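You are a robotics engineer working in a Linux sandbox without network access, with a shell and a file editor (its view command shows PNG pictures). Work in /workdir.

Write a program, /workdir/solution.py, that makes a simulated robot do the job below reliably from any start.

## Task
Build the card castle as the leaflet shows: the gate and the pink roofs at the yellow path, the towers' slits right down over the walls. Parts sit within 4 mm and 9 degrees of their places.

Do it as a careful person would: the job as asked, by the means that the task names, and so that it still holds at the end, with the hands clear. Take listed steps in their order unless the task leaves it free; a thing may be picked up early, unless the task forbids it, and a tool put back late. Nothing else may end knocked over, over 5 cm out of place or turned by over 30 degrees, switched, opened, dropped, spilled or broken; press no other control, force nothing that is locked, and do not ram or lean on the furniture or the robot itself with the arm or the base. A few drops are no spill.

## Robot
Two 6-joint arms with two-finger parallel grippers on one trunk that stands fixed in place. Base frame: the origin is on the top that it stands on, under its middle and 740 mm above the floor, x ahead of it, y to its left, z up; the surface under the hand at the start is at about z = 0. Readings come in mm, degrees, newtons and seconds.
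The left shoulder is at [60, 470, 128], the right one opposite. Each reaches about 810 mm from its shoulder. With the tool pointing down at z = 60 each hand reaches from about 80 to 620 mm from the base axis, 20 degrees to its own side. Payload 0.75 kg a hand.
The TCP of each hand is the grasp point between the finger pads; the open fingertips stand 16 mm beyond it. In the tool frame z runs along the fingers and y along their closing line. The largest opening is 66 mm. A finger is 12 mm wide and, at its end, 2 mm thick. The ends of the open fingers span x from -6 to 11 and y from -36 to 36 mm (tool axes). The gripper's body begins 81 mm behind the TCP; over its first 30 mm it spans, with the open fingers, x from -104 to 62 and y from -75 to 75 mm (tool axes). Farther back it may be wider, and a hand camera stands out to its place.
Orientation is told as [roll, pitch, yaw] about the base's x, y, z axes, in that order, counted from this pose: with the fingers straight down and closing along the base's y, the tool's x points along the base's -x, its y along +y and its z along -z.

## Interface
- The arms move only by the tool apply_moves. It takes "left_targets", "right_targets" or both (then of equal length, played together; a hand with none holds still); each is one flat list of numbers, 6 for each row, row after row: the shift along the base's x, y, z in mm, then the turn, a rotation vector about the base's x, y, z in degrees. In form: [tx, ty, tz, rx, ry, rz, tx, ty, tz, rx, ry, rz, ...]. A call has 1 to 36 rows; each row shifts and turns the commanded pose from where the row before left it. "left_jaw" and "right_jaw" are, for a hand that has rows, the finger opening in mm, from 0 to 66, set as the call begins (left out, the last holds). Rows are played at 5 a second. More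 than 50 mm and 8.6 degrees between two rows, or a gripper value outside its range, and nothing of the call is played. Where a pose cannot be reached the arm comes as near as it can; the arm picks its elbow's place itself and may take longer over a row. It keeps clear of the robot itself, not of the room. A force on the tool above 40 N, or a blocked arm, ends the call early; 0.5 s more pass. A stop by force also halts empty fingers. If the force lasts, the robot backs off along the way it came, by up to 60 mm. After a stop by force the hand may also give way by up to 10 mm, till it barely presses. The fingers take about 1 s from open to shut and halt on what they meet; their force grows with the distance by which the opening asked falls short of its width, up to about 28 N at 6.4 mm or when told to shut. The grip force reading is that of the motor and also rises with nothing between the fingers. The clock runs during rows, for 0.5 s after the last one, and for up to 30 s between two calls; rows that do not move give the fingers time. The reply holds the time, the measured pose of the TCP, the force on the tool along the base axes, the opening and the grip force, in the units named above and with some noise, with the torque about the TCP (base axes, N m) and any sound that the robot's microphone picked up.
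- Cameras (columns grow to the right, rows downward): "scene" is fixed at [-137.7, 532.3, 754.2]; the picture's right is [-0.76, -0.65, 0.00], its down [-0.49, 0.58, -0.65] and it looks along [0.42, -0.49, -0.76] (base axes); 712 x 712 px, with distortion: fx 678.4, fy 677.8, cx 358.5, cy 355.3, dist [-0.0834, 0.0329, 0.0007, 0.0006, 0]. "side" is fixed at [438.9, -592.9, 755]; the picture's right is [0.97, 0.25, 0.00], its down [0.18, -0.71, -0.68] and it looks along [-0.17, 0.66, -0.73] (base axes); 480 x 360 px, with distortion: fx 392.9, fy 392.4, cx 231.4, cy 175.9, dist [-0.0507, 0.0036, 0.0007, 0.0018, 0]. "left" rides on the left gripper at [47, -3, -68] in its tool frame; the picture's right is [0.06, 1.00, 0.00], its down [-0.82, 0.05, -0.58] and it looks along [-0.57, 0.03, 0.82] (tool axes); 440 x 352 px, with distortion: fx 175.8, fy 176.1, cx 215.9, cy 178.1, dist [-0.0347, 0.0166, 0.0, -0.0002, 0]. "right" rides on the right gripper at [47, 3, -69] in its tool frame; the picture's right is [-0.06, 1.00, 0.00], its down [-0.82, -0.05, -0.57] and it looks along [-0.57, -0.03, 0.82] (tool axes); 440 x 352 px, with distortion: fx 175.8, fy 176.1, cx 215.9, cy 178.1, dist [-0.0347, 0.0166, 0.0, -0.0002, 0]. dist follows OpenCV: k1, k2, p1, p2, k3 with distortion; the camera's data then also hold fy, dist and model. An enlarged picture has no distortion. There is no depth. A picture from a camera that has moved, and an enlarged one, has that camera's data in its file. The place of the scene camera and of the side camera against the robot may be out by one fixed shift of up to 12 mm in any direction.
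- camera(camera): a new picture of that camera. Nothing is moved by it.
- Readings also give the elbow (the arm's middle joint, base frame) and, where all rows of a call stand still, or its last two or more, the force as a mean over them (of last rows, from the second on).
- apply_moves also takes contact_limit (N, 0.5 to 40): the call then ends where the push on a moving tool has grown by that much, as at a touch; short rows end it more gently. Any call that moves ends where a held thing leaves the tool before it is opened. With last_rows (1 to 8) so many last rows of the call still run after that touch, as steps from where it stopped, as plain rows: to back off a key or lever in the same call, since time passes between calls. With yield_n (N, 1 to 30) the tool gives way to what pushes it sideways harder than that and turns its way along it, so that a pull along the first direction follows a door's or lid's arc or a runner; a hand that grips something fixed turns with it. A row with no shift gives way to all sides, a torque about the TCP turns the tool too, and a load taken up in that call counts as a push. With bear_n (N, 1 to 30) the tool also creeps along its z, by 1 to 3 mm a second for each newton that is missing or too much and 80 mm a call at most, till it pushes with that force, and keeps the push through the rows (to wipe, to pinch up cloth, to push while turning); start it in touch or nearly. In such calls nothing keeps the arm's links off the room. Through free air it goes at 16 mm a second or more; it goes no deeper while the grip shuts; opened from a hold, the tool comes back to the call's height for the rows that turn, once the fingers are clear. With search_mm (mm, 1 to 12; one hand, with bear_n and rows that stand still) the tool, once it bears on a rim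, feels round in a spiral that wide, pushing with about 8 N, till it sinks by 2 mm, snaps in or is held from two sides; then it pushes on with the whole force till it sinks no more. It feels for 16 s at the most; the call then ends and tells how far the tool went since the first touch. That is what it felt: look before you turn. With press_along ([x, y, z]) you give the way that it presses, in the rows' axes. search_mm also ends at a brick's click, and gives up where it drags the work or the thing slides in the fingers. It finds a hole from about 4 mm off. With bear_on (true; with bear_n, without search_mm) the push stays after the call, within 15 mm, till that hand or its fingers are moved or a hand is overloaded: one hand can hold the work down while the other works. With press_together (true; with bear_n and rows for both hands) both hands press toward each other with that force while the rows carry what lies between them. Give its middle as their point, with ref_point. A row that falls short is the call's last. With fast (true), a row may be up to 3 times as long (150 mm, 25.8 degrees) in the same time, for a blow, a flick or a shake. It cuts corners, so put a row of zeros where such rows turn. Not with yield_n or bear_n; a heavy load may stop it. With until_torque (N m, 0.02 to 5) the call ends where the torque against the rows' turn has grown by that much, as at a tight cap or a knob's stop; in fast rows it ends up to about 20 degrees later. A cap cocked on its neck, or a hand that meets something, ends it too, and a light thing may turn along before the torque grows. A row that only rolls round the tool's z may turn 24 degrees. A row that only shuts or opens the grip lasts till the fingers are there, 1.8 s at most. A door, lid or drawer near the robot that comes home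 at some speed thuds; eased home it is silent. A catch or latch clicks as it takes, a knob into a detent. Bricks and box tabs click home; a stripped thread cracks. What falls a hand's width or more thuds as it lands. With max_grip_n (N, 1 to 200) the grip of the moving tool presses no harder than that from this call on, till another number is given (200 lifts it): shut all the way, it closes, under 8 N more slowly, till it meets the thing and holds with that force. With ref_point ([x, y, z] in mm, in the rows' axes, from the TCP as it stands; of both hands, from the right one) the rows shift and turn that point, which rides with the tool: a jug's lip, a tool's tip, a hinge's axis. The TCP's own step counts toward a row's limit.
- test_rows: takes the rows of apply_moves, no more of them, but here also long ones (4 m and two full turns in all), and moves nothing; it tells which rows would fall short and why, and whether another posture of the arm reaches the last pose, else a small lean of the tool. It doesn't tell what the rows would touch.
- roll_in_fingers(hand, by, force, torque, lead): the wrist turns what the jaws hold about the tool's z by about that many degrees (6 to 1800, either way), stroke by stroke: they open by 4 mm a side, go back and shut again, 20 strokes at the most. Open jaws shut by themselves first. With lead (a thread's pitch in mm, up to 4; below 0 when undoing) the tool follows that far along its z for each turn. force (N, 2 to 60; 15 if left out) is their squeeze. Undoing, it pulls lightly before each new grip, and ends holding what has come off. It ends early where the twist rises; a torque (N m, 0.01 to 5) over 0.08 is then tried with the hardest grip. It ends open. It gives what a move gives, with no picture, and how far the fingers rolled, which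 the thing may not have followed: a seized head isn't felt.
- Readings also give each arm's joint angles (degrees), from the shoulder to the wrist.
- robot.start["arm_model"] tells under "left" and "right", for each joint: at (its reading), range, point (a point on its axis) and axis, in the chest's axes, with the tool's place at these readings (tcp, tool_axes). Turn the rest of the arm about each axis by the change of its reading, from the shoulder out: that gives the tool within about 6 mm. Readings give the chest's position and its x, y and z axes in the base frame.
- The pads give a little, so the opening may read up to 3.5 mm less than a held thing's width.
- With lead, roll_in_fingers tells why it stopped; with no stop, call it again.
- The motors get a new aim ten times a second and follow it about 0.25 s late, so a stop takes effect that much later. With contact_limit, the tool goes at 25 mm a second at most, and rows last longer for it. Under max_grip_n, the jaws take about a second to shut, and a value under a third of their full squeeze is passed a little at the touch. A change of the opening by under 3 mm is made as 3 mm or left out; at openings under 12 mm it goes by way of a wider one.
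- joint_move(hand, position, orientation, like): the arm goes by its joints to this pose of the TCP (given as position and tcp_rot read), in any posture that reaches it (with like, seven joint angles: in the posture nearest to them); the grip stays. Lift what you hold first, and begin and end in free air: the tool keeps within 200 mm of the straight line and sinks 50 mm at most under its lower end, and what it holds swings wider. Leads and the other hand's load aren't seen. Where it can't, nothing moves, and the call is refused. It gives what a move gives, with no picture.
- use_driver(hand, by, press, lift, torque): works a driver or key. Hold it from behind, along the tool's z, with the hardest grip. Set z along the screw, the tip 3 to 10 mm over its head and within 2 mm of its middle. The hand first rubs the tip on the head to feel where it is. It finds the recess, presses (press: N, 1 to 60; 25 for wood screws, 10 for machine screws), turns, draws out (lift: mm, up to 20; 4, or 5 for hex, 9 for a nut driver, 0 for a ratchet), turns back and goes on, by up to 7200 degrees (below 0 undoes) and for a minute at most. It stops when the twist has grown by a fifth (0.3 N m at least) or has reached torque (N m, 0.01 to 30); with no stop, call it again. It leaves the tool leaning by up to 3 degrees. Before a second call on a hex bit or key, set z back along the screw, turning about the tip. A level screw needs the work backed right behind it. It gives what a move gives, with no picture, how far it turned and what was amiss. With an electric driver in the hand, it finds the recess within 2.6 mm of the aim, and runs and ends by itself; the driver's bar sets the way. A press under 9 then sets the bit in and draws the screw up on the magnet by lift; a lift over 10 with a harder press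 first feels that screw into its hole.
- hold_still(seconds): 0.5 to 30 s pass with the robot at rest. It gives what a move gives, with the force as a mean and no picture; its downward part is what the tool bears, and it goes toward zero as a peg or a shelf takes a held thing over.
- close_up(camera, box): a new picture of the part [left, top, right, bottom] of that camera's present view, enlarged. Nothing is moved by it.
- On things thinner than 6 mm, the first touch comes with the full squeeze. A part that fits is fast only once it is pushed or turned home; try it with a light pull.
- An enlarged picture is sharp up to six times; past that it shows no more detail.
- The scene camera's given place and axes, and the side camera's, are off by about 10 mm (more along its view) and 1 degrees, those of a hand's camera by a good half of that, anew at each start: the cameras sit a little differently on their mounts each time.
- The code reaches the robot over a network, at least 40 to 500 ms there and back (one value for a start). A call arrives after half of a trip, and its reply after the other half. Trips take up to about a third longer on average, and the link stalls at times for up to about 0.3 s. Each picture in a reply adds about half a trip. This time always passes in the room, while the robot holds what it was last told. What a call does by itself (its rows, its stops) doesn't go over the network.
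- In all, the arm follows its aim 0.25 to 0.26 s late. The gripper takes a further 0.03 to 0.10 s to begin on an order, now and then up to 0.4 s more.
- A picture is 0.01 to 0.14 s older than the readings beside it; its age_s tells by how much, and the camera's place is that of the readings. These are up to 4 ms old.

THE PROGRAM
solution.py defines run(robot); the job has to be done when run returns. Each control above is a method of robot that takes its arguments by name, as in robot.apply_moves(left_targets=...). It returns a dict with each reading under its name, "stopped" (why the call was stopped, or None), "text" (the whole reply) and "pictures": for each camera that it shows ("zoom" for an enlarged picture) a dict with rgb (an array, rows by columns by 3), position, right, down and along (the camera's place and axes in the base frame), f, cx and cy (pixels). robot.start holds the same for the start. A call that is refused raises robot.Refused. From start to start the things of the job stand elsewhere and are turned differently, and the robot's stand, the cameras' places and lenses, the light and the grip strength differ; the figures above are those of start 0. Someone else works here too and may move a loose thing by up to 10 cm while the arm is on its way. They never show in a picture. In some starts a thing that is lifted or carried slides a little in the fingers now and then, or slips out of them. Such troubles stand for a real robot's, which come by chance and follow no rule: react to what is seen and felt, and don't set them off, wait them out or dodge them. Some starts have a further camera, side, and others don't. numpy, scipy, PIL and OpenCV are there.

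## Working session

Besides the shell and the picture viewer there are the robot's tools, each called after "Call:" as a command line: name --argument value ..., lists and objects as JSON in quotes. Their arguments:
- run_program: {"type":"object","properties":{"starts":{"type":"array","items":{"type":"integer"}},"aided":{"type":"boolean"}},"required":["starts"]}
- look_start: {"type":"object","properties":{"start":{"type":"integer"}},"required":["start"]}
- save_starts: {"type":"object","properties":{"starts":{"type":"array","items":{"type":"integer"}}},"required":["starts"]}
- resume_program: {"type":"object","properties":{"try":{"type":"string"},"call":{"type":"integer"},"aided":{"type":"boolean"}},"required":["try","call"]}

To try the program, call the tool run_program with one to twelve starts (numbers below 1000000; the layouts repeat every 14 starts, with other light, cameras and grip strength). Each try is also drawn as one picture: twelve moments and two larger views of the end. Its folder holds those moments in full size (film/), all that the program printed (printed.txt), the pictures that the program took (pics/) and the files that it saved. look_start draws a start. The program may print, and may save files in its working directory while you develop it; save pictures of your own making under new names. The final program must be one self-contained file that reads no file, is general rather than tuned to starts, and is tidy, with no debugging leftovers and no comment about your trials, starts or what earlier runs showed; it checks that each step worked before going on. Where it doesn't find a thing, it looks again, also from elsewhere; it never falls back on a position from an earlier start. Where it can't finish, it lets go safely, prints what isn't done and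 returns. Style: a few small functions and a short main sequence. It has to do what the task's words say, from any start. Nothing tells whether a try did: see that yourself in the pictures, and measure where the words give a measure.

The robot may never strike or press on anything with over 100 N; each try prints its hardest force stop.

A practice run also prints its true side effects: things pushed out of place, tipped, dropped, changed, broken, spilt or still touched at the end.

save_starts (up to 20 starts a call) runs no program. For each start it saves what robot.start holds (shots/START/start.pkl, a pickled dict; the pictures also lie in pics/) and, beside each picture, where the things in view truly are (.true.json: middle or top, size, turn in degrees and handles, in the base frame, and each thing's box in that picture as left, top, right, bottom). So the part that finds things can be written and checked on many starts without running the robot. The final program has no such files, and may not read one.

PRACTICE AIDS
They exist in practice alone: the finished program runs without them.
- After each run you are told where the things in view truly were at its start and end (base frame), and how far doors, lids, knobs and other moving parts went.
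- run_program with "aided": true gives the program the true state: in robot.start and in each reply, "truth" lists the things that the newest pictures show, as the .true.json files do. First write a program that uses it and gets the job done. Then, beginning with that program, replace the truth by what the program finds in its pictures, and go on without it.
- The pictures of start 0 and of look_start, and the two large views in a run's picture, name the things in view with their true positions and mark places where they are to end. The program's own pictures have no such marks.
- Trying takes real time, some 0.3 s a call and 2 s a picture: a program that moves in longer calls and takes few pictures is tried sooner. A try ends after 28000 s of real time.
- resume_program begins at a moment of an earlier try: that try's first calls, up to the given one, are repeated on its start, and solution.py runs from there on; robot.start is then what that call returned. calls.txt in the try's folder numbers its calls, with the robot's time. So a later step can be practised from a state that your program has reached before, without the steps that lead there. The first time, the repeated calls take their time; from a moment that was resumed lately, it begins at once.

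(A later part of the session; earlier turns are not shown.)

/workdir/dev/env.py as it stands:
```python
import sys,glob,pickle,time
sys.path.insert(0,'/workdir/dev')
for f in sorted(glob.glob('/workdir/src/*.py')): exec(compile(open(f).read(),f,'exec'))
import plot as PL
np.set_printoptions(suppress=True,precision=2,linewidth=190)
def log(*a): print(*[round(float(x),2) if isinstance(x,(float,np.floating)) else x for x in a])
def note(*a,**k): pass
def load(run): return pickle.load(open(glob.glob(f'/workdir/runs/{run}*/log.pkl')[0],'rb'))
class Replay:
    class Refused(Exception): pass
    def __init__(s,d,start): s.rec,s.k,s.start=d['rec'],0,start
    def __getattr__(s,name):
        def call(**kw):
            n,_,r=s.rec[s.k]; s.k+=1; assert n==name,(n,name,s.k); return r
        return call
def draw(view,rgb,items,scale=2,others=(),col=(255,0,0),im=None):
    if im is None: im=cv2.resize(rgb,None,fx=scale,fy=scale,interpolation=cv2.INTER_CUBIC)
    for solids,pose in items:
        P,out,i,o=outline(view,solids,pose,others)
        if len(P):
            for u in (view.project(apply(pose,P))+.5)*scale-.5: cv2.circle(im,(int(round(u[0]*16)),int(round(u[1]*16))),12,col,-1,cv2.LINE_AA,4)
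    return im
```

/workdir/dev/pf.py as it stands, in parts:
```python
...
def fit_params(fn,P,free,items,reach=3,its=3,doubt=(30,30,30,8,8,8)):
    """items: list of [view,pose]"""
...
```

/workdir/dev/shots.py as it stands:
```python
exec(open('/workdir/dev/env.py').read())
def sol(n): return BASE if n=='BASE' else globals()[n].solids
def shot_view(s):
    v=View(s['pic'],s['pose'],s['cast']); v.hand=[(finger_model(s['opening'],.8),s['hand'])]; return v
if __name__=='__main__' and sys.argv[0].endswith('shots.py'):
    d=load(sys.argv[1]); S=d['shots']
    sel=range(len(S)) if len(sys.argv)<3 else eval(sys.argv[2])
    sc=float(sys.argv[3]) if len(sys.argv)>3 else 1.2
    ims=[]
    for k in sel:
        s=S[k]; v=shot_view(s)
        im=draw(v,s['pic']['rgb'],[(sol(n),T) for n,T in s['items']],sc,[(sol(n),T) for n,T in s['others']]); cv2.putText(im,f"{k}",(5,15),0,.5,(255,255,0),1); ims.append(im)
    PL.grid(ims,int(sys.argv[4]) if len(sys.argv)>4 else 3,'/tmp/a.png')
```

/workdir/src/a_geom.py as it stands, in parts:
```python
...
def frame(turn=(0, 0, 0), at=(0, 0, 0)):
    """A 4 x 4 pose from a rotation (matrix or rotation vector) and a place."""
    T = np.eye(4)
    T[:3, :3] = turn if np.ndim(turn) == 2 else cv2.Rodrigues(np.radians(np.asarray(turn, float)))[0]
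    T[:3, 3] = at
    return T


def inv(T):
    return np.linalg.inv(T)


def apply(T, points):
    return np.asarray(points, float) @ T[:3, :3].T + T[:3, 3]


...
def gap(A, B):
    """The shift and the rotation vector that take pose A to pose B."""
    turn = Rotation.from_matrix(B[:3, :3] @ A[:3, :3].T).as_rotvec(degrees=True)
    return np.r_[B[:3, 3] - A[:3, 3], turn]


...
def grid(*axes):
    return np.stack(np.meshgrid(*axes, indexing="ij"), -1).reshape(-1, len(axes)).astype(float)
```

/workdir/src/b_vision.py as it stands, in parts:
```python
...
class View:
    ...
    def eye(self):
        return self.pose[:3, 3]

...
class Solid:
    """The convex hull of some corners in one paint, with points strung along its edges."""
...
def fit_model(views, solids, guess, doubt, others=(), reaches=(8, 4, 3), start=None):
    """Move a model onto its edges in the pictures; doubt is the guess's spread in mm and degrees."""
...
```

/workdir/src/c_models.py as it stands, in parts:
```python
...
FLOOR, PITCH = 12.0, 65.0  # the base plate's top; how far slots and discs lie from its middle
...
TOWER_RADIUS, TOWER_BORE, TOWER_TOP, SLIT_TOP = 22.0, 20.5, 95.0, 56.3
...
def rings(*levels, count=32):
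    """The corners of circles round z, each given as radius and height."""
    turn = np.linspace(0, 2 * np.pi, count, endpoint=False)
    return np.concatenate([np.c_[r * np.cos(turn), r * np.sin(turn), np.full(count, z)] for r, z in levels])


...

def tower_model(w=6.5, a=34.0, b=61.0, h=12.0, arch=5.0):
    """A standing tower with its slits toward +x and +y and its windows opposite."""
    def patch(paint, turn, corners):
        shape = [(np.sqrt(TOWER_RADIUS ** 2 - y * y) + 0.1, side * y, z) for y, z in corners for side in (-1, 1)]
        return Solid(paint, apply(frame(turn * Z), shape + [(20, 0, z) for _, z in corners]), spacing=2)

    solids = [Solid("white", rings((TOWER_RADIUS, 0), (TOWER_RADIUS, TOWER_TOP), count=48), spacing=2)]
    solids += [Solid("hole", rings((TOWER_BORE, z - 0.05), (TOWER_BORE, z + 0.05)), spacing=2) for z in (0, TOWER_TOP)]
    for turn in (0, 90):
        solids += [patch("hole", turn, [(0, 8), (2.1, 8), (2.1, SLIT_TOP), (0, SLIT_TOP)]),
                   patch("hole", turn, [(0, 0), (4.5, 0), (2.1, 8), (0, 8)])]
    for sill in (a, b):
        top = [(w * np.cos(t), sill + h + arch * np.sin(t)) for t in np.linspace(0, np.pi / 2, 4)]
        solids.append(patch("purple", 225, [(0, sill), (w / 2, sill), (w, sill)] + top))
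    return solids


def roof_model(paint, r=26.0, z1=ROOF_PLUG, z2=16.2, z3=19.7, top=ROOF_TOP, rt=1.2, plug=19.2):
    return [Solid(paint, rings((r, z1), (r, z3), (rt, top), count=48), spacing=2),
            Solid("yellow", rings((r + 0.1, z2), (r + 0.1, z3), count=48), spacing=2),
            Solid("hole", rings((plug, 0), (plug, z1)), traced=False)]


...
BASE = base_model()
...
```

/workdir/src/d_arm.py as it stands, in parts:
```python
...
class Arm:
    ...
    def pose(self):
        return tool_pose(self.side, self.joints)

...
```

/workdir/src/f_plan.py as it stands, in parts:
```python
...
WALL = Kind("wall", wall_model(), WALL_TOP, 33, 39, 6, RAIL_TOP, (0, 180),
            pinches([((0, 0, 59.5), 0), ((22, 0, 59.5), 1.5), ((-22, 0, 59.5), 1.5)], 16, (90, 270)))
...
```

View /tmp/a.png

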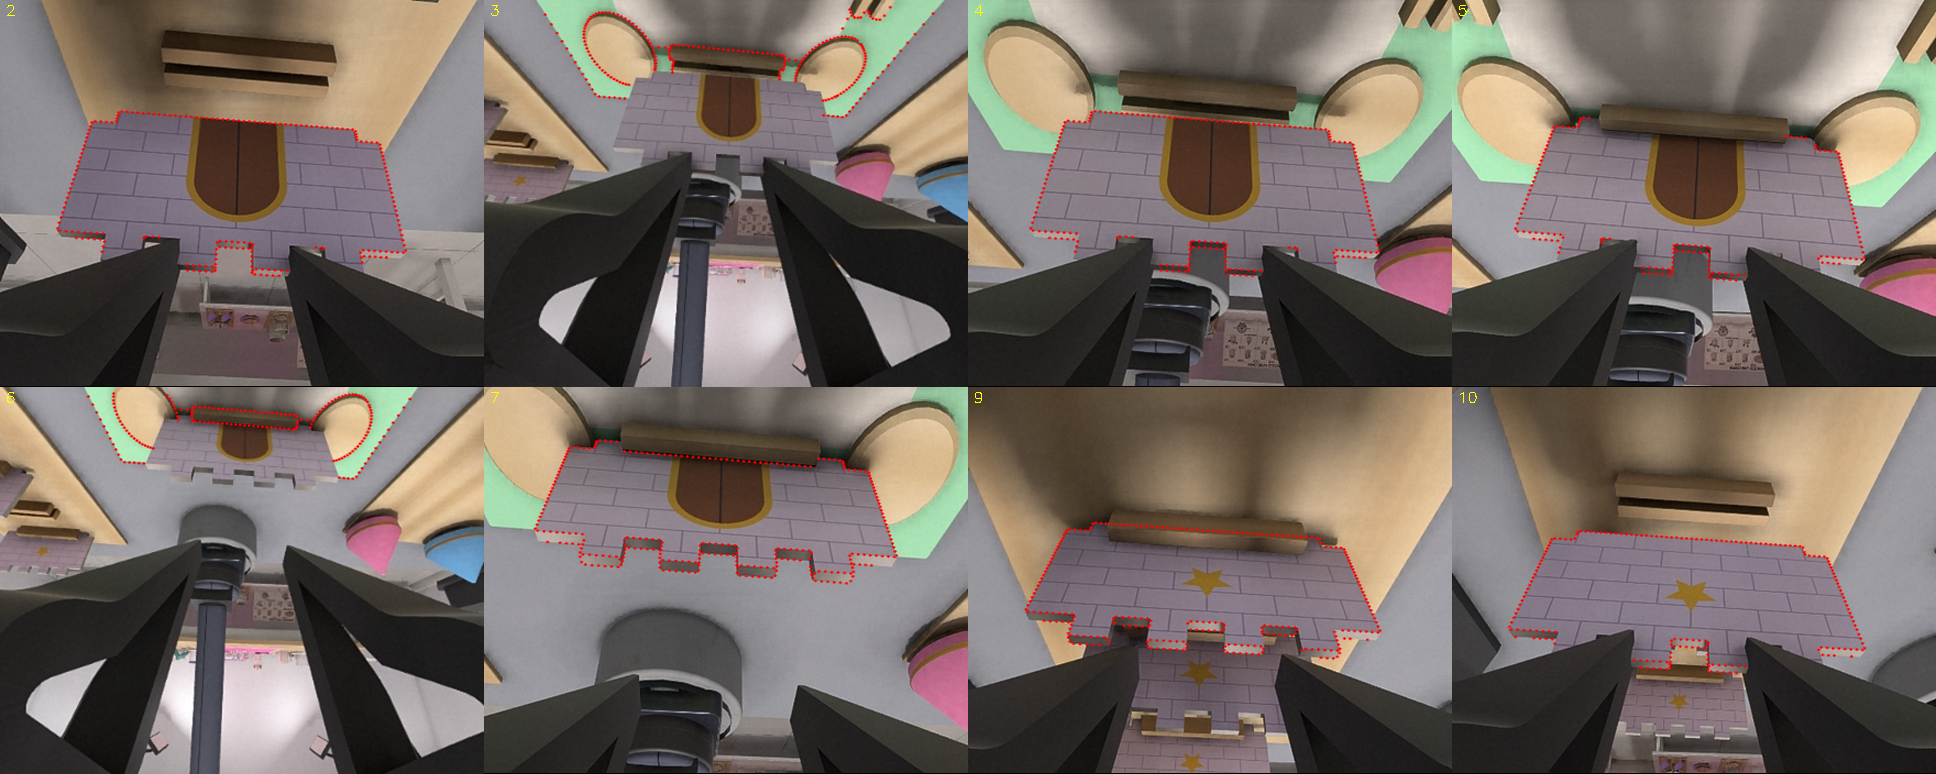

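```bash
cd /workdir; for r in 003_start3 004_start3 005_start3 007_start3; do echo "== $r"; grep -c test_rows runs/$r/solution.py; done; grep -l test_rows runs/*/solution.py; sed -n '/^def run/,$p' runs/005_start3/solution.py | head -50; head -c 3000 runs/005_start3/printed.txt
```

```text
== 003_start3
2
== 004_start3
0
== 005_start3
0
== 007_start3
1
runs/003_start3/solution.py
runs/007_start3/solution.py
runs/008_start3/solution.py
def run(robot):
    log=[]; L,R=Arm(robot,'left',log),Arm(robot,'right',log)
    R.go(down([280,-470,300]))
    L.go(down([250,300,300]))
    for pos in ([200,20,130],[150,230,160]):
        L.go(down([200,100,220],-90))
        L.go(down(pos,-90))
        q0=ik('left',L.cmd)
        for j,st,n in((0,.06,10),(1,.12,14),(2,.1,12),(3,.15,10),(4,.15,10),(5,.2,8)):
            for k in list(range(1,n+1))+list(range(n-1,-n-1,-1))+list(range(-n+1,1)):
                q=q0.copy(); q[j]+=k*st
                L.play([fk('left',q)]); log[-1]['joint']=j
    pickle.dump(log,open('log.pkl','wb'))
```

```bash
cd /workdir; sed -n '/^def run/,$p' runs/008_start3/solution.py | head -50; head -c 3500 runs/008_start3/printed.txt; ls runs/008_start3 runs/007_start3;  head -c 2500 runs/007_start3/printed.txt
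```

```text
def run(robot):
    log=[]; L,R=Arm(robot,'left',log),Arm(robot,'right',log)
    R.go(down([280,-470,300]))
    L.go(down([200,250,200],-90))
    f=open('map.txt','w')
    def test(A,poses):
        rows=[]; c=A.cmd
        for T in poses:
            rows+=list(T[:3,3]-c[:3,3])+list(rv(T[:3,:3]@c[:3,:3].T)); c=T
        return robot.test_rows(**{A.h+'_targets':rows})['text']
    for rad,z in ((250,150),(250,60),(150,150),(350,150),(250,330)):
        for a in (70,76,78,82,90,97,105,115,130,150):
            T=down(shoulder('left')*[1,1,0]+rz(-a)@[rad,0,z],-90)
            print(rad,z,a,np.round(T[:2,3]),test(L,[T])[28:],file=f)
    for a in(-60,-80,-100,-130):
        ps=[down(shoulder('left')*[1,1,0]+rz(-b)@[250,0,200],-b) for b in np.linspace(50,a,10)]
        print('out',a,test(L,ps),file=f)
    for p in([44,218,170],[0,220,170],[95,20,100]):
        try:
            r=robot.joint_move(hand='left',position=p,orientation=[0,0,-90]); print(p,r['left_position'],r['left_joint angles'],file=f)
        except robot.Refused as e: print(p,'refused',e,file=f)
runs/007_start3:
calls.txt
film
film.png
log.pkl
map.txt
pics
printed.txt
solution.py

runs/008_start3:
calls.txt
film
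film.png
map.txt
pics
printed.txt
solution.py
99.19542026519775 (66, 60, 0, -25, "left hand would fall short: row 3, 4, 5, 6, 7, 8, 9, 10, 11, 12, 13, 14, 15, 16, 17, 18, 19, 20, 21, 22, 23, 24, 25, 26, 27, 28, 29, 30, 31, 32, 33, 34, 35, 36 (row 3: the arm would meet the robot's body; short by 15.0 mm and 0.0 degrees; no clear posture reaches the last pose from here)")
```

```bash
cd /workdir; cut -c1-210 runs/008_start3/map.txt | awk 'NR<=12 || NR>50'
```

```text
250 150 70 [146. 235.] 
250 150 76 [120. 227.] 
250 150 78 [112. 225.] row 1 (row 1: the arm would meet the robot's body; short by 7.0 mm and 0.0 degrees; no clear posture reaches the last pose from here; it does with the tool turned by [0.0, 15.0, 0.0] degr
250 150 82 [ 95. 222.] row 1 (row 1: the arm would meet the robot's body; short by 26.0 mm and 0.0 degrees; no clear posture reaches the last pose from here; it does with the tool turned by [0.0, 15.0, 0.0] deg
250 150 90 [ 60. 220.] row 1 (row 1: the arm would meet the robot's body; short by 61.0 mm and 0.0 degrees; no clear posture reaches the last pose from here; it does with the tool turned by [0.0, 30.0, -1.0] de
250 150 97 [ 30. 222.] row 1 (row 1: the arm would meet the robot's body; short by 91.0 mm and 0.0 degrees; no clear posture reaches the last pose from here; it does with the tool turned by [0.0, 30.0, -1.0] de
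250 150 105 [ -5. 229.] row 1 (row 1: the arm would meet the robot's body; short by 124.0 mm and 0.0 degrees; no clear posture reaches the last pose from here)
250 150 115 [-46. 243.] row 1 (row 1: the arm would meet the robot's body; short by 163.0 mm and 0.0 degrees; no clear posture reaches the last pose from here)
250 150 130 [-101.  278.] row 1 (row 1: the arm would meet the robot's body; short by 216.0 mm and 0.0 degrees; no clear posture reaches the last pose from here)
250 150 150 [-157.  345.] row 1 (row 1: the arm would meet the robot's body; short by 275.0 mm and 0.0 degrees; no clear posture reaches the last pose from here)
250 60 70 [146. 235.] 
250 60 76 [120. 227.] 
out -60 every row is in reach
out -80 left hand would fall short: row 10 (row 10: the arm would meet the robot's body; short by 63.0 mm and 14.0 degrees; no clear posture reaches the last pose from here; it does with the tool turned by [5.0
out -100 left hand would fall short: row 8, 9, 10 (row 8: the arm would meet the robot's body; short by 7.0 mm and 2.0 degrees; no clear posture reaches the last pose from here)
out -130 left hand would fall short: row 7, 8, 9, 10 (row 7: the arm would meet the robot's body; short by 22.0 mm and 5.0 degrees; no clear posture reaches the last pose from here)
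[44, 218, 170] refused it found no way there; nothing moved
[0, 220, 170] refused it found no way there; nothing moved
[95, 20, 100] refused it found no way there; nothing moved
```

```bash
cd /workdir; cat > /tmp/t.py <<'E'
exec(open('/workdir/dev/shots.py').read())
d=load('013'); S=d['shots']; B=S[3]['items'][0][1]
for k in (3,4,5,6,7):
    s=S[k]; v=shot_view(s); W=S[k if k in(4,5,7) else k+1]['items'][0][1]
    f=fit_model([v],BASE,B,[4,4,3,.5,.5,1],[(WALL.solids,W)],(10,6,4,3)); g=fit_model([v],WALL.solids,W,[3,3,3,4,4,4],[(BASE,f.pose)],(6,4,3))
    print(k,gap(B,f.pose),round(f.share,2),f.count,'wall in base',gap(frame(at=[0,-PITCH,FLOOR]),inv(f.pose)@g.pose@(frame(180*Z) if (inv(f.pose)@g.pose)[0,0]<0 else np.eye(4))))
E
python3 /tmp/t.py
```

```text
3 [ 0.04 -0.03  0.12  0.05 -0.09 -0.02] 0.94 203 wall in base [ 2.08  1.04 17.45 -0.45  0.55  0.32]
4 [ 0.06 -0.21  0.37  0.07 -0.12 -0.05] 0.9 183 wall in base [ 2.06  0.99 17.23 -0.43  0.52  0.29]
5 [-0.02 -1.81  0.24  0.08 -0.07  0.16] 0.9 191 wall in base [ 1.64  0.09  1.5  -1.99 -1.96  0.38]
6 [-0.42 -1.57 -0.25  0.08 -0.13  0.29] 0.95 160 wall in base [ 0.37  0.12  0.62 -3.94  0.    0.  ]
7 [-0.34 -1.87  0.19  0.18 -0.21  0.22] 0.91 132 wall in base [ 0.3   0.08  0.32 -3.91 -0.16  0.09]
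```

Call:
run_program --starts '[6,9]' --aided true

```text
start 6: the program ran to its end; ended at 340 s after 219 calls; force stops 0; side effects: ca tower2 is still touched; picture: runs/014_start6/film.png
truly, at the start (base frame, mm): castle base middle [166.0, 26.0, 10.0], turned -90.0 degrees; gate wall middle [74.0, 264.0, 38.0], turned -90.0 degrees; slit tower middle [217.0, 312.0, 54.0], turned 156.0 degrees; pink tower roof middle [20.0, -148.0, 39.0], turned -84.0 degrees; castle wall middle [119.0, 264.0, 38.0], turned -90.0 degrees; slit tower middle [209.0, 192.0, 54.0], turned -135.0 degrees; pink tower roof middle [140.0, -248.0, 39.0], turned 82.0 degrees; castle wall middle [164.0, 264.0, 38.0], turned -90.0 degrees; slit tower middle [258.0, -146.0, 54.0], turned 157.0 degrees; blue tower roof middle [16.0, -285.0, 36.0], turned 112.0 degrees; castle wall middle [29.0, 265.0, 38.0], turned -90.0 degrees; slit tower middle [256.0, -259.0, 54.0], turned -142.0 degrees; blue tower roof middle [153.0, -163.0, 39.0], turned 82.0 degrees; tower board middle [147.0, -205.0, 3.0], turned -98.0 degrees; coin chute middle [330.0, -645.0, 46.0], turned 180.0 degrees; wall board middle [144.0, 264.0, 10.0], turned -90.0 degrees
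truly, at the end (base frame, mm): castle base middle [166.0, 26.0, 10.0], turned -90.0 degrees; gate wall middle [102.0, 27.0, 44.0], turned -90.0 degrees; slit tower middle [217.0, 312.0, 54.0], turned 156.0 degrees; pink tower roof middle [20.0, -148.0, 39.0], turned -84.0 degrees; castle wall middle [166.0, 95.0, 44.0], turned 0.0 degrees; slit tower middle [209.0, 192.0, 54.0], turned -135.0 degrees; pink tower roof middle [140.0, -248.0, 39.0], turned 82.0 degrees; castle wall middle [264.0, 26.0, 14.0], turned 91.0 degrees; slit tower middle [239.0, -44.0, 70.0], turned 92.0 degrees; blue tower roof middle [16.0, -285.0, 36.0], turned 112.0 degrees; castle wall middle [165.0, -39.0, 44.0], turned 0.0 degrees; slit tower middle [256.0, -259.0, 54.0], turned -142.0 degrees; blue tower roof middle [153.0, -163.0, 39.0], turned 82.0 degrees; tower board middle [147.0, -205.0, 3.0], turned -98.0 degrees; castle leaflet middle [455.0, 47.0, 133.0], turned -78.0 degrees; wall board middle [144.0, 264.0, 10.0], turned -90.0 degrees

start 9: the program ran to its end; ended at 299 s after 224 calls; force stops 0; side effects: ca tower3 is still touched; picture: runs/014_start9/film.png
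truly, at the start (base frame, mm): castle base middle [181.0, 2.0, 10.0], turned -93.0 degrees; gate wall middle [87.0, 210.0, 38.0], turned -87.0 degrees; slit tower middle [198.0, 372.0, 48.0], turned -21.0 degrees; pink tower roof middle [21.0, -141.0, 39.0], turned 20.0 degrees; castle wall middle [132.0, 213.0, 38.0], turned -87.0 degrees; slit tower middle [265.0, 186.0, 54.0], turned 48.0 degrees; pink tower roof middle [136.0, -275.0, 39.0], turned 81.0 degrees; castle wall middle [177.0, 215.0, 38.0], turned -87.0 degrees; slit tower middle [275.0, -210.0, 54.0], turned 21.0 degrees; blue tower roof middle [-17.0, -263.0, 36.0], turned 0.0 degrees; castle wall middle [42.0, 208.0, 38.0], turned -87.0 degrees; slit tower middle [213.0, -270.0, 54.0], turned -101.0 degrees; blue tower roof middle [150.0, -190.0, 39.0], turned 81.0 degrees; coin chute middle [330.0, -645.0, 46.0], turned -180.0 degrees; tower board middle [143.0, -232.0, 3.0], turned -99.0 degrees; wall board middle [157.0, 214.0, 10.0], turned -87.0 degrees
truly, at the end (base frame, mm): castle base middle [166.0, 29.0, 10.0], turned -90.0 degrees; gate wall middle [96.0, 31.0, 44.0], turned -90.0 degrees; slit tower middle [198.0, 372.0, 48.0], turned -21.0 degrees; pink tower roof middle [21.0, -141.0, 39.0], turned 20.0 degrees; castle wall middle [226.0, 30.0, 44.0], turned -90.0 degrees; slit tower middle [264.0, 188.0, 54.0], turned 46.0 degrees; pink tower roof middle [136.0, -275.0, 39.0], turned 81.0 degrees; castle wall middle [166.0, 95.0, 44.0], turned 0.0 degrees; slit tower middle [275.0, -210.0, 54.0], turned 21.0 degrees; blue tower roof middle [-17.0, -263.0, 36.0], turned 0.0 degrees; castle wall middle [164.0, -30.0, 44.0], turned 0.0 degrees; slit tower middle [240.0, -59.0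, 75.0], turned 64.0 degrees; blue tower roof middle [150.0, -190.0, 39.0], turned 81.0 degrees; tower board middle [143.0, -232.0, 3.0], turned -99.0 degrees; castle leaflet middle [503.0, -87.0, 133.0], turned -76.0 degrees; wall board middle [156.0, 217.0, 10.0], turned -88.0 degrees
```

```bash
cd /workdir; tail -n +12 runs/014_start6/log.txt | cut -c1-160 | grep -v "^ *[0-9]*   lower -" | head -120
```

```text
   44 == move gate 0 left 0.35 -35.0 50
   48 refit gate [-1.62  0.72  0.06  0.02 -0.02  0.43] 0.81 209 #0
   50 refit gate [ 0.55  0.51  0.09  0.02 -0.05 -0.02] 0.8 192 #1
   51   lower 0.0 [ 0.33 -0.11  0.5 ] 38.7
   52 gripped 32.6 6.6 [ 0.33 -0.58  1.57 -0.16 -0.16 -0.16]
   54 refit gate [ 0.88  0.08 -0.31 -0.05 -1.11  0.11] 0.84 157 #2
   56 base [ 0.26  0.69  0.04  0.02 -0.12  0.19] 0.94 214 #3
   57 refit gate [ 0.01  0.   -0.01  0.02 -0.01 -0.03] 0.83 155 #4
   61   lower 0.0 [ 0.51  1.07 -0.17] 32.6
   61 refit gate [ 0.89  0.19  0.14  0.12 -0.77 -0.01] 0.93 142 #5
   61 lowered True [-0.33 -0.59 -0.75  0.1   0.58 -0.17]
   63 base [-0.03  0.16  0.22  0.02 -0.07  0.04] 0.99 160 #6
   64 refit gate [-0.17  0.26 -0.02  0.06  1.1  -0.1 ] 0.9 240 #7
   64 placed gate 0 [-0.12 -0.95 -0.87  0.02 -0.44 -0.11] ([102.0, 27.0, 44.0], -90.0, 0)
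   64 == move wall 3 left 0.02 -25.0 84
   65 refit wall [-1.76  0.97  0.48  0.02 -0.09  0.38] 0.81 217 #8
   67 refit wall [ 0.46  0.15  0.01 -0.02 -0.    0.04] 0.79 214 #9
   70 gripped 32.6 6.6 [ 0.48 -0.85 -0.1  -0.13  0.07 -0.13]
   72 refit wall [ 0.34  0.41 -0.23 -0.06 -0.74  0.18] 0.99 189 #10
   75 base [ 0.27 -0.15 -0.94  0.1  -0.08 -0.01] 0.86 258 #11
   75 refit wall [ 0.02  0.05 -0.03  0.02  0.03 -0.08] 0.98 171 #12
   79   lower 0.0 [ 0.05  1.25 -0.63] 32.6
   80 refit wall [ 0.11  0.75  0.05  0.67 -0.1   0.08] 0.87 124 #13
   80 lowered True [ 0.67 -0.06 -0.88 -0.39 -0.   -0.15]
   81 base [-0.03  0.03  0.12  0.02 -0.01 -0.03] 0.91 341 #14
   82 refit wall [ 0.77 -0.07  0.57 -6.78  1.79 -0.69] 0.24 63 #15
   82 placed wall 3 [ 0.66 -0.08 -1.02 -0.41  0.   -0.12] ([166.0, 95.0, 44.0], 0.0, 9)
   82 == move wall 2 left 0.6 -5.0 116
   83 refit wall [-1.73  1.37  0.45 -0.07 -0.06  0.34] 0.79 191 #16
   84 refit wall [ 0.16 -0.25  0.11  0.02  0.02 -0.01] 0.8 180 #17
   86 gripped 32.6 6.8 [ 0.85  0.32 -0.5  -0.4  -0.07  0.03]
   88 refit wall [ 0.84 -0.71 -0.04 -0.07 -0.83  0.  ] 0.99 195 #18
   91 base [-0.32 -1.18  0.67  0.05  0.03 -0.08] 0.83 222 #19
   91 refit wall [-0.14  0.03 -0.03 -0.01  0.08 -0.02] 0.97 186 #20
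   95   lower 0.0 [-1.69 -0.18 -1.65] 32.6
   95   lower 0.0 [-1.58 -0.17  0.24] 32.6
   95 refit wall [-2.01  0.03  0.7   0.01  1.81 -0.12] 0.91 148 #21
   95 lowered True [ 0.31 -0.06 -0.65  0.04 -1.78  0.02]
   97 base [-0.16  0.3  -0.33  0.07 -0.02  0.  ] 0.86 229 #22
   98 refit wall [-0.19  0.08  0.43 -0.07  7.06  0.02] 0.92 207 #23
   98 placed wall 2 [ 0.67 -0.43 -0.77  0.04 -8.82 -0.01] ([236.0, 25.0, 44.0], 90.0, 9)
   98 == move wall 1 left 2.67 -40.0 146
   99 refit wall [-1.36 -0.38 -0.14  0.02 -0.13  0.48] 0.95 198 #24
  100 refit wall [-0.01  0.16  0.14 -0.01  0.09 -0.02] 0.72 204 #25
  102   lower 0.0 [-0.47 -0.7   0.74] 38.4
  104 gripped 32.6 5.6 [-0.38 -0.59  1.43  0.06  0.08  0.16]
  106 refit wall [ 0.25  0.17 -0.36 -0.   -1.45  0.17] 0.92 181 #26
  110 base [0.14 1.02 0.33 0.1  0.04 0.2 ] 0.98 165 #27
  110 refit wall [-0.04  0.09 -0.09 -0.    0.04 -0.08] 0.93 180 #28
  115   lower 0.0 [-0.11  0.73 -0.21] 32.6
  116 refit wall [-0.03  0.75  0.03  0.66  0.04  0.02] 0.91 145 #29
  116 lowered True [ 0.7   0.33 -0.34 -0.27  0.07 -0.05]
  118 base [-0.24 -0.11  0.08  0.07 -0.    0.  ] 0.99 81 #30
  119 refit wall [ 0.21  0.12 -0.08 -0.74  0.02 -0.01] 0.88 216 #31
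  119 placed wall 1 [ 0.73  0.33 -0.25  0.4   0.06 -0.04] ([165.0, -40.0, 44.0], 0.0, 0)
  119 == move tower 6 right 0.01 -20.0 176
  123 refit tower [ 0.29 -0.16 -0.08  0.01 -0.11  1.27] 0.68 226 #32
  124 refit tower [ 0.13  0.04  0.34 -0.09  0.22 -0.17] 0.6 198 #33
  126   lower 0.0 [ 1.16 -0.22  0.44] 62.4
  127 gripped 42.9 4.5 [ 2.25 -0.33  2.12 -0.09 -0.18 -0.07]
  129 refit tower [-0.16  1.78  0.86 -0.26  0.78  0.69] 0.65 193 #34
  131 base [-0.31 -0.42 -0.25 -0.02  0.18 -0.28] 0.95 256 #35
  132 refit tower [ 0.14 -0.03  0.15 -0.42  0.48 -1.54] 0.6 168 #36
  148 refit tower [-0.18 -3.7  -0.23 -1.82  1.61  0.  ] 0.16 47 #37
  148 Traceback (most recent call last):
  File "solution.py", line 1046, in run
    put(tb, m, pick(tb, m), k[1])
    ~~~^^^^^^^^^^^^^^^^^^^^^^^^^^
  File "solution.py", line 917, in put
    held, view = in_hand(table, arm, part, held)
                 ~~~~~~~^^^^^^^^^^^^^^^^^^^^^^^^
  File "solution.py", line 895, in in_hand
    raise Trouble("the part has slipped")
<run_path>.Trouble: the part has slipped
```

```bash
cd /workdir; tail -n +12 runs/014_start9/log.txt | cut -c1-160 | grep -v "^ *[0-9]*   lower -" | head -120
```

```text
   43 == move gate 0 left 0.02 -25.0 50
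   48 refit gate [ 0.34  1.77 -0.51 -0.28  0.03 -0.25] 0.81 220 #0
   48 refit gate [ 0.03  0.37 -0.05 -0.01  0.02  0.01] 0.77 194 #1
   50   lower 0.0 [ 0.34 -0.65  1.33] 39.0
   51 gripped 32.8 4.7 [ 0.77 -0.26  2.23  0.02 -0.13 -0.04]
   53 refit gate [ 0.62 -0.5   0.15 -0.02 -0.66 -0.11] 0.87 168 #2
   54 base [-0.44  1.17 -0.31 -0.14 -0.12  0.16] 0.9 273 #3
   54 refit gate [ 0.06 -0.02  0.05  0.11  0.02 -0.11] 0.88 173 #4
   59   lower 0.0 [ 0.14  0.69 -0.51] 32.8
   59 refit gate [ 0.42  0.07  0.27  0.05 -0.36 -0.07] 0.84 142 #5
   59 lowered True [-0.23 -1.22 -0.65  0.1   0.39  0.  ]
   61 base [ 0.45 -0.06  0.46 -0.06 -0.04 -0.01] 0.98 213 #6
   62 refit gate [ 0.59 -0.43 -0.15 -0.42 -8.41  0.02] 0.97 229 #7
   62 placed gate 0 [-1.26 -0.75 -0.92  0.58  8.84  0.01] ([112.0, 6.0, 44.0], -93.0, 9)
   62 == move wall 3 left 0.01 -20.0 83
   63 refit wall [ 0.12  0.94 -0.57 -0.34  0.03 -0.29] 0.81 220 #8
   65 refit wall [-0.07  0.46 -0.04  0.06 -0.03 -0.05] 0.81 207 #9
   66   lower 0.0 [-0.22  0.71  1.11] 38.8
   67 gripped 32.6 6.2 [-0.57  0.09  2.21  0.23 -0.12  0.27]
   69 refit wall [ 0.36 -1.02  0.06 -0.14  0.3   0.03] 0.99 183 #10
   71 base [-0.26 -0.45 -0.47 -0.13  0.1  -0.05] 0.86 333 #11
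   72 refit wall [-0.    0.02 -0.03 -0.08  0.01 -0.02] 0.98 160 #12
   76   lower 0.0 [-0.59  0.53 -0.8 ] 32.6
   77 refit wall [-0.05  0.88 -0.    0.9   0.05 -0.05] 0.91 156 #13
   77 lowered True [ 0.48 -0.82 -1.12 -0.72  0.13 -0.03]
   79 base [ 0.23  0.14  0.77 -0.06  0.   -0.08] 0.91 361 #14
   79 refit wall [-0.35 -0.72 -0.9  -0.77  0.11  0.05] 0.89 194 #15
   79 placed wall 3 [ 0.51 -0.26 -0.92  0.11  0.01  0.  ] ([183.0, 67.0, 44.0], -3.0, 0)
   79 == move wall 2 left 0.3 -15.0 117
   80 refit wall [ 0.16  0.72 -0.62 -0.36  0.03 -0.28] 0.83 221 #16
   81 refit wall [ 0.28  0.39  0.15  0.05  0.02 -0.05] 0.81 213 #17
   82   lower 0.0 [ 1.4  -0.38  1.26] 38.6
   83 gripped 32.6 5.5 [ 1.5   0.14  1.75  0.04 -0.06 -0.09]
   84 refit wall [ 0.54 -0.89 -0.15  0.03 -0.5  -0.02] 0.97 181 #18
   86 base [ 0.14 -0.14 -1.58 -0.01  0.07  0.08] 0.92 336 #19
   86 refit wall [-0.06  0.07 -0.05 -0.    0.03  0.01] 0.98 173 #20
   91   lower 0.0 [ 1.95  2.09 -1.43] 32.8
   92   lower 0.0 [ 1.73  2.1  -1.31] 32.8
   92   lower 0.0 [ 0.31  1.88 -1.14] 32.8
   92 refit wall [ 0.53  2.14  1.51  2.07 -0.63  0.26] 0.94 131 #21
   92 lowered True [-0.33 -2.12 -2.61 -1.75  0.95 -0.3 ]
   94 base [0.04 0.52 0.88 0.04 0.01 0.08] 0.93 340 #22
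   95 refit wall [ 0.3  -1.41 -1.98 -2.14 -7.88 -0.37] 0.94 212 #23
   95 placed wall 2 [-0.67 -1.3  -1.5   0.38  8.82 -0.14] ([242.0, 1.0, 44.0], -93.0, 9)
   95 == move wall 1 left 0.6 -35.0 156
   96 refit wall [-0.06  1.76 -0.3  -0.27  0.07 -0.15] 0.81 225 #24
   97 refit wall [ 0.33  0.69 -0.32  0.02 -0.02  0.06] 0.75 208 #25
   98 gripped 32.6 6.1 [ 1.3  -0.97 -0.47 -0.12 -0.02  0.11]
  100 refit wall [ 0.57  0.34  0.26  0.05 -0.29 -0.13] 0.91 189 #26
  102 base [-0.48  0.23 -0.15  0.14  0.03  0.16] 0.99 168 #27
  103 refit wall [ 0.01  0.04 -0.12 -0.06 -0.02 -0.02] 0.95 200 #28
  107   lower 0.0 [-0.61  1.79 -0.85] 32.6
  107   lower 0.0 [-0.62  1.29 -0.66] 32.6
  108 refit wall [ 0.1   1.08  0.12  0.94 -0.05 -0.12] 0.88 152 #29
  108 lowered True [ 0.49 -0.25 -0.88 -0.64  0.12  0.13]
  110 base [ 0.2  -0.23  0.89  0.04 -0.06 -0.05] 0.87 115 #30
  110 refit wall [-0.34 -0.32 -0.36 -0.9   0.1   0.08] 0.94 223 #31
  110 placed wall 1 [ 0.69  0.31 -1.36  0.23  0.08  0.09] ([177.0, -62.0, 44.0], -3.0, 0)
  110 == move tower 6 right 0.01 -20.0 184
  113 refit tower [-1.28  0.34 -0.53  0.11 -0.07 -0.01] 0.69 229 #32
  114 refit tower [-0.23 -0.28  0.73 -1.16 -0.64 -0.35] 0.69 230 #33
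  116   lower 0.0 [-0.97  1.32  0.66] 61.6
  118 gripped 42.8 4.8 [-0.79  1.58  2.06  0.14 -0.05 -0.2 ]
  120 refit tower [-0.47  0.27 -0.13  0.29  0.33  0.46] 0.72 192 #34
  125 base [ 1.34 -0.29 -1.02 -0.03 -0.03 -0.12] 0.94 264 #35
  125 refit tower [-0.13 -0.31  0.22 -0.33  0.51 -0.52] 0.64 157 #36
  140   lower 0.0 [1.41 0.24 1.82] 42.8
  141 refit tower [ 0.02 -0.25 -0.4   0.47 -0.35  0.03] 0.05 11 #37
  141 Traceback (most recent call last):
  File "solution.py", line 1046, in run
    put(tb, m, pick(tb, m), k[1])
    ~~~^^^^^^^^^^^^^^^^^^^^^^^^^^
  File "solution.py", line 917, in put
    held, view = in_hand(table, arm, part, held)
                 ~~~~~~~^^^^^^^^^^^^^^^^^^^^^^^^
  File "solution.py", line 895, in in_hand
    raise Trouble("the part has slipped")
<run_path>.Trouble: the part has slipped
```

```bash
cd /workdir; python3 dev/shots.py 014_start6 "[15,32,33,34,35,36,37]" 1.1 4; cp /tmp/a.png /tmp/b.png; python3 dev/shots.py 014_start9 "[32,33,34,35,36,37]" 1.1 4; python3 -c "
import cv2,numpy as np
cv2.imwrite('/tmp/a.png',np.vstack([cv2.imread('/tmp/b.png'),cv2.imread('/tmp/a.png')]))"
```

```text
(no output)
```

View /tmp/a.png

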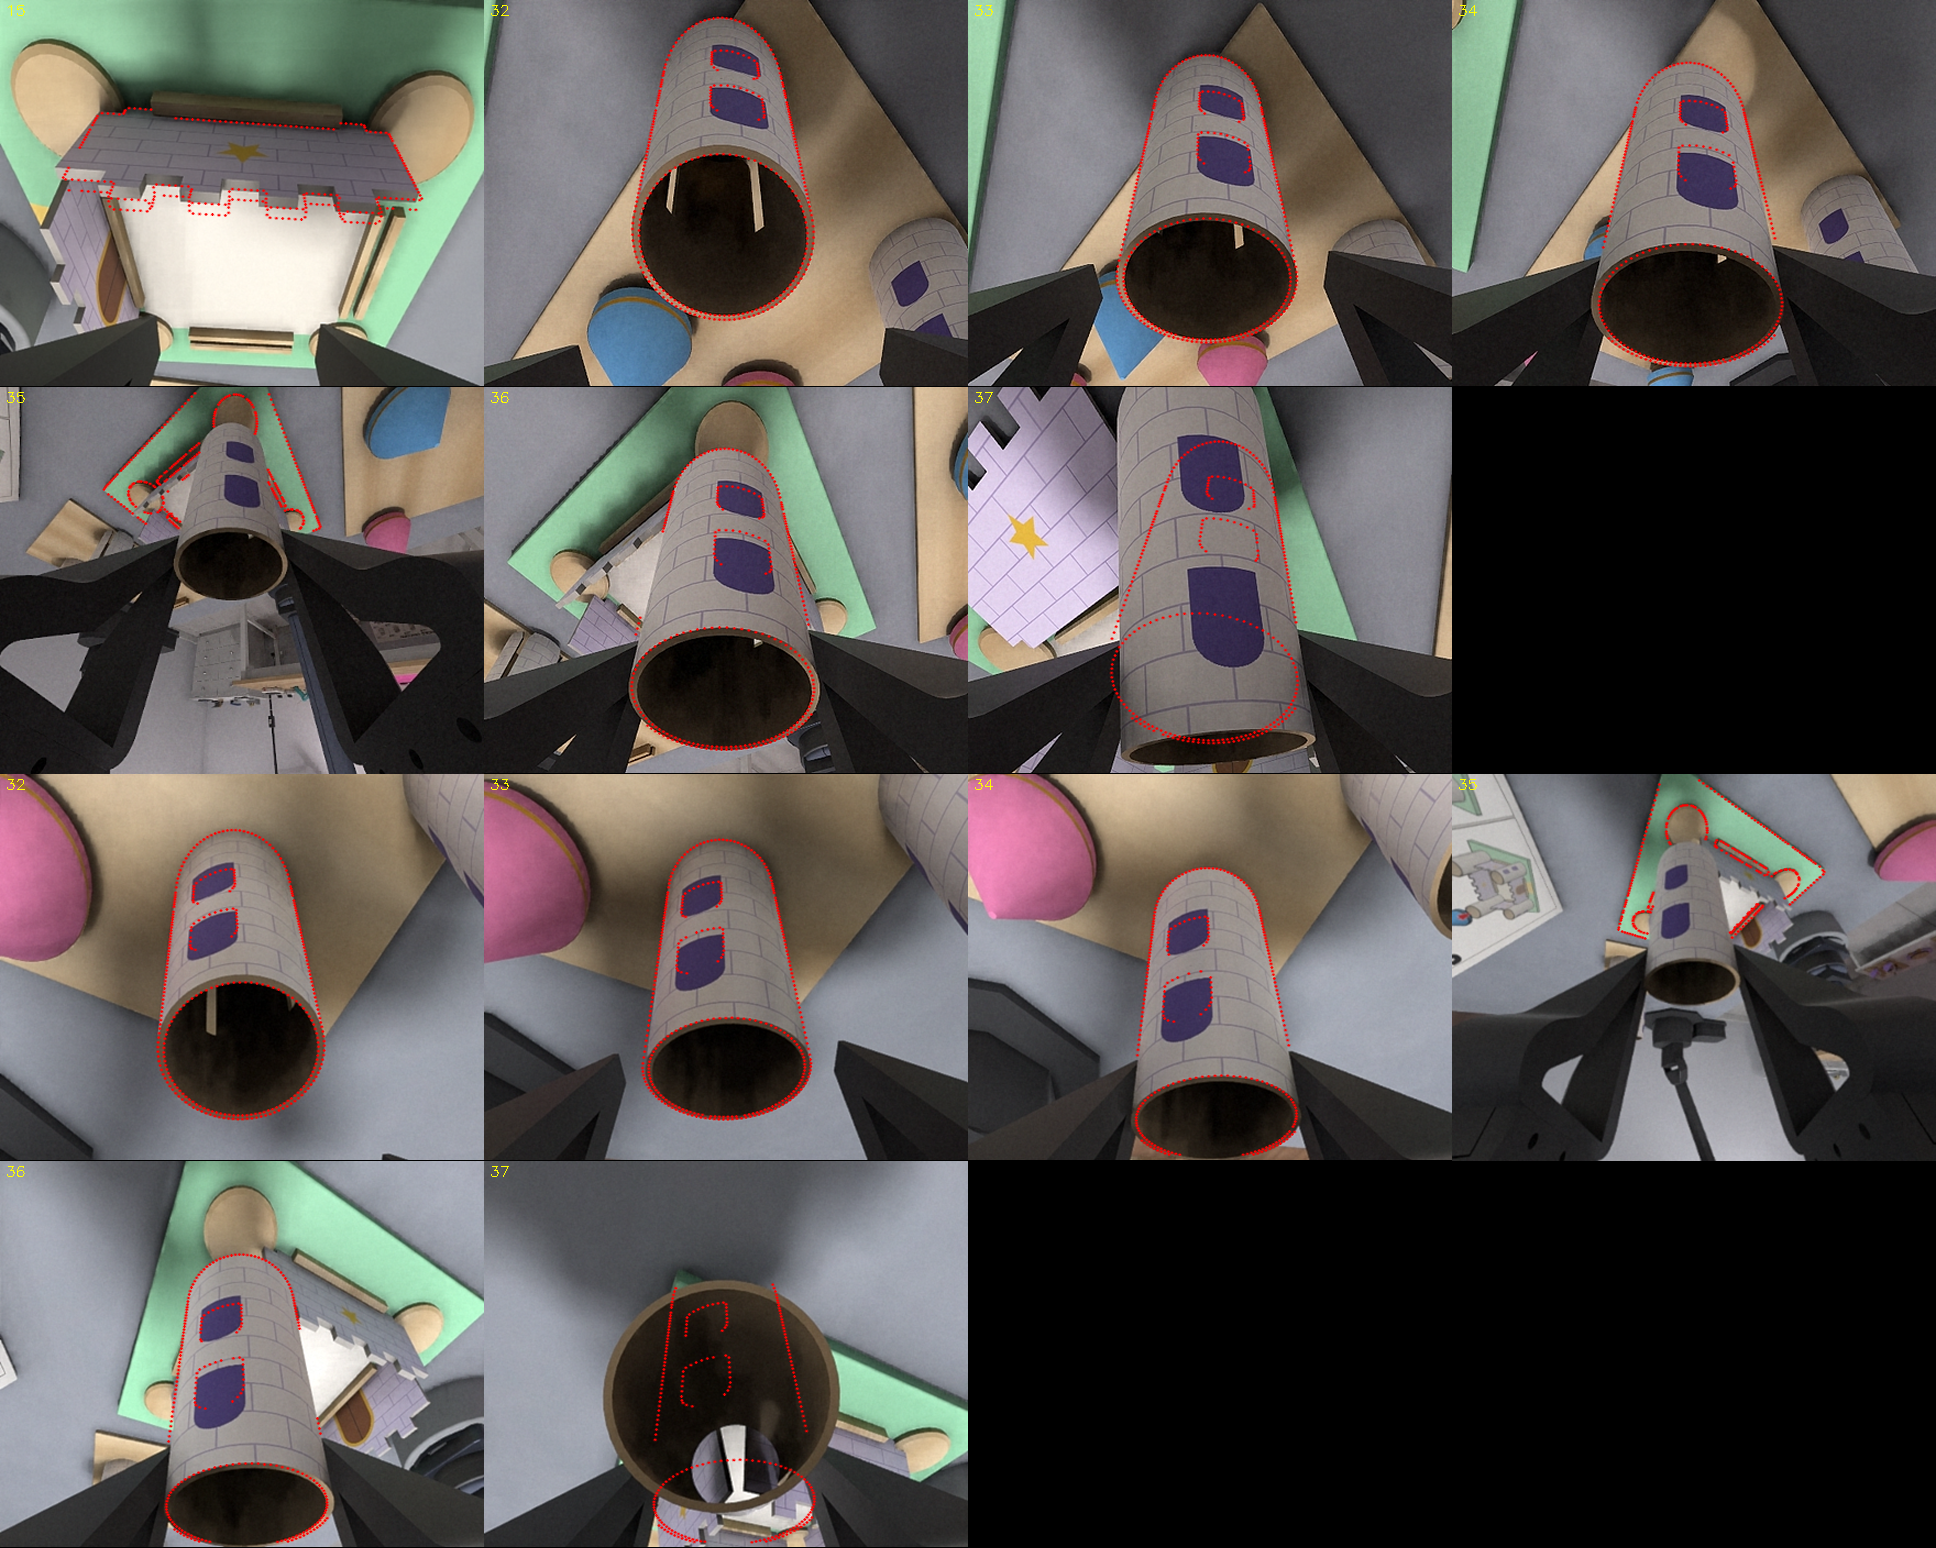

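```bash
cd /workdir; python3 - <<'E'
p='/workdir/src/c_models.py'; s=open(p).read()
a=s.index('def tower_model'); b=s.index('def roof_model')
s=s[:a]+'''def tower_model(w=6.5, a=32.0, b=63.0, h=11.0, arch=6.5):
    """A standing tower with its slits toward +x and +y and its windows opposite."""
    def patch(paint, turn, corners):
        slope = max(y for y, _ in corners) / 2 / TOWER_RADIUS
        return [Solid(paint, apply(frame(turn * Z), [(TOWER_RADIUS + lift - slope * y, side * y, z) for y, z in corners
                                                     for lift in (0.2, 0.22)]), spacing=2) for side in (-1, 1)]

    solids = [Solid("white", rings((TOWER_RADIUS, 0), (TOWER_RADIUS, TOWER_TOP), count=48), spacing=2)]
    for z, (paint, r, half) in itertools.product((0, TOWER_TOP), (("wood", TOWER_RADIUS, 0.03), ("hole", TOWER_BORE, 0.06))):
        solids.append(Solid(paint, rings((r, z - half), (r, z + half), count=48), spacing=2))
    for turn in (0, 90):
        solids += patch("hole", turn, [(0, 8), (2.1, 8), (2.1, SLIT_TOP), (0, SLIT_TOP)])
        solids += patch("hole", turn, [(0, 0), (4.5, 0), (2.1, 8), (0, 8)])
    for sill in (a, b):
        top = [(w * np.cos(t), sill + h + arch * np.sin(t)) for t in np.linspace(0, np.pi / 2, 5)]
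        solids += patch("purple", 225, [(0, sill), (w, sill)] + top)
    return solids


'''+s[b:]
open(p,'w').write(s)
E
cat > /tmp/t.py <<'E'
exec(open('/workdir/dev/shots.py').read()); exec(open('/workdir/dev/pf.py').read())
items=[];rgb=[]
for r in('014_start6','014_start9'):
    S=load(r)['shots']
    for k in(32,33,34,36): items.append([shot_view(S[k]),S[k]['items'][0][1]]); rgb.append(S[k]['pic']['rgb'])
P=fit_params(tower_model,dict(w=6.5,a=32.,b=63.,h=11.,arch=6.5),['w','a','b','h','arch'],items,reach=6,its=3)
P=fit_params(tower_model,P,['w','a','b','h','arch'],items,reach=3,its=3)
M=tower_model(**P); ims=[]
for (v,T),im in zip(items,rgb):
    f=fit_model([v],M,T,[5,5,5,5,5,5],reaches=(4,3)); print(round(f.share,2),f.count,f.pose[:3,3],f.pose[:3,2]*57.3,np.sqrt(np.diag(np.linalg.inv(f.firmness))))
    ims.append(draw(v,im,[(M,f.pose)],1.1))
PL.grid(ims,4,'/tmp/a.png')
E
python3 /tmp/t.py
```

```text
{'w': 6.571, 'a': 31.667, 'b': 62.79, 'h': 11.264, 'arch': 6.554} med 0.194 1624
{'w': 6.695, 'a': 31.4, 'b': 62.657, 'h': 11.465, 'arch': 6.596} med 0.205 1644
{'w': 6.805, 'a': 31.177, 'b': 62.584, 'h': 11.648, 'arch': 6.6} med 0.213 1719
{'w': 6.826, 'a': 31.044, 'b': 62.588, 'h': 11.961, 'arch': 6.397} med 0.148 1724
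{'w': 6.827, 'a': 30.88, 'b': 62.59, 'h': 12.231, 'arch': 6.27} med 0.149 1724
{'w': 6.826, 'a': 30.679, 'b': 62.594, 'h': 12.518, 'arch': 6.159} med 0.143 1741
0.94 293 [ 252.75 -145.76    6.66] [-0.16 -0.06 57.3 ] [0.13 0.15 0.28 0.12 0.11 0.44]
0.94 301 [ 252.9  -145.73    6.86] [-0.12 -0.12 57.3 ] [0.14 0.15 0.19 0.12 0.11 0.4 ]
0.87 268 [ 250.55 -146.28   50.79] [ 0.32  0.47 57.3 ] [0.15 0.16 0.19 0.12 0.12 0.38]
0.92 284 [224.24 -37.    88.65] [-0.59 -0.5  57.29] [0.15 0.15 0.19 0.12 0.12 0.4 ]
0.92 301 [ 209.94 -270.16    6.3 ] [-0.02 -0.26 57.3 ] [0.18 0.22 0.29 0.15 0.13 0.44]
0.93 301 [ 209.54 -270.2     6.31] [ 0.02 -0.3  57.3 ] [0.19 0.25 0.25 0.17 0.15 0.46]
0.9 260 [ 209.12 -271.27   53.13] [-0.27 -0.42 57.3 ] [0.17 0.18 0.22 0.15 0.14 0.45]
0.86 252 [242.75 -63.13  87.85] [ 0.02  0.21 57.3 ] [0.14 0.23 0.25 0.17 0.15 0.48]
```

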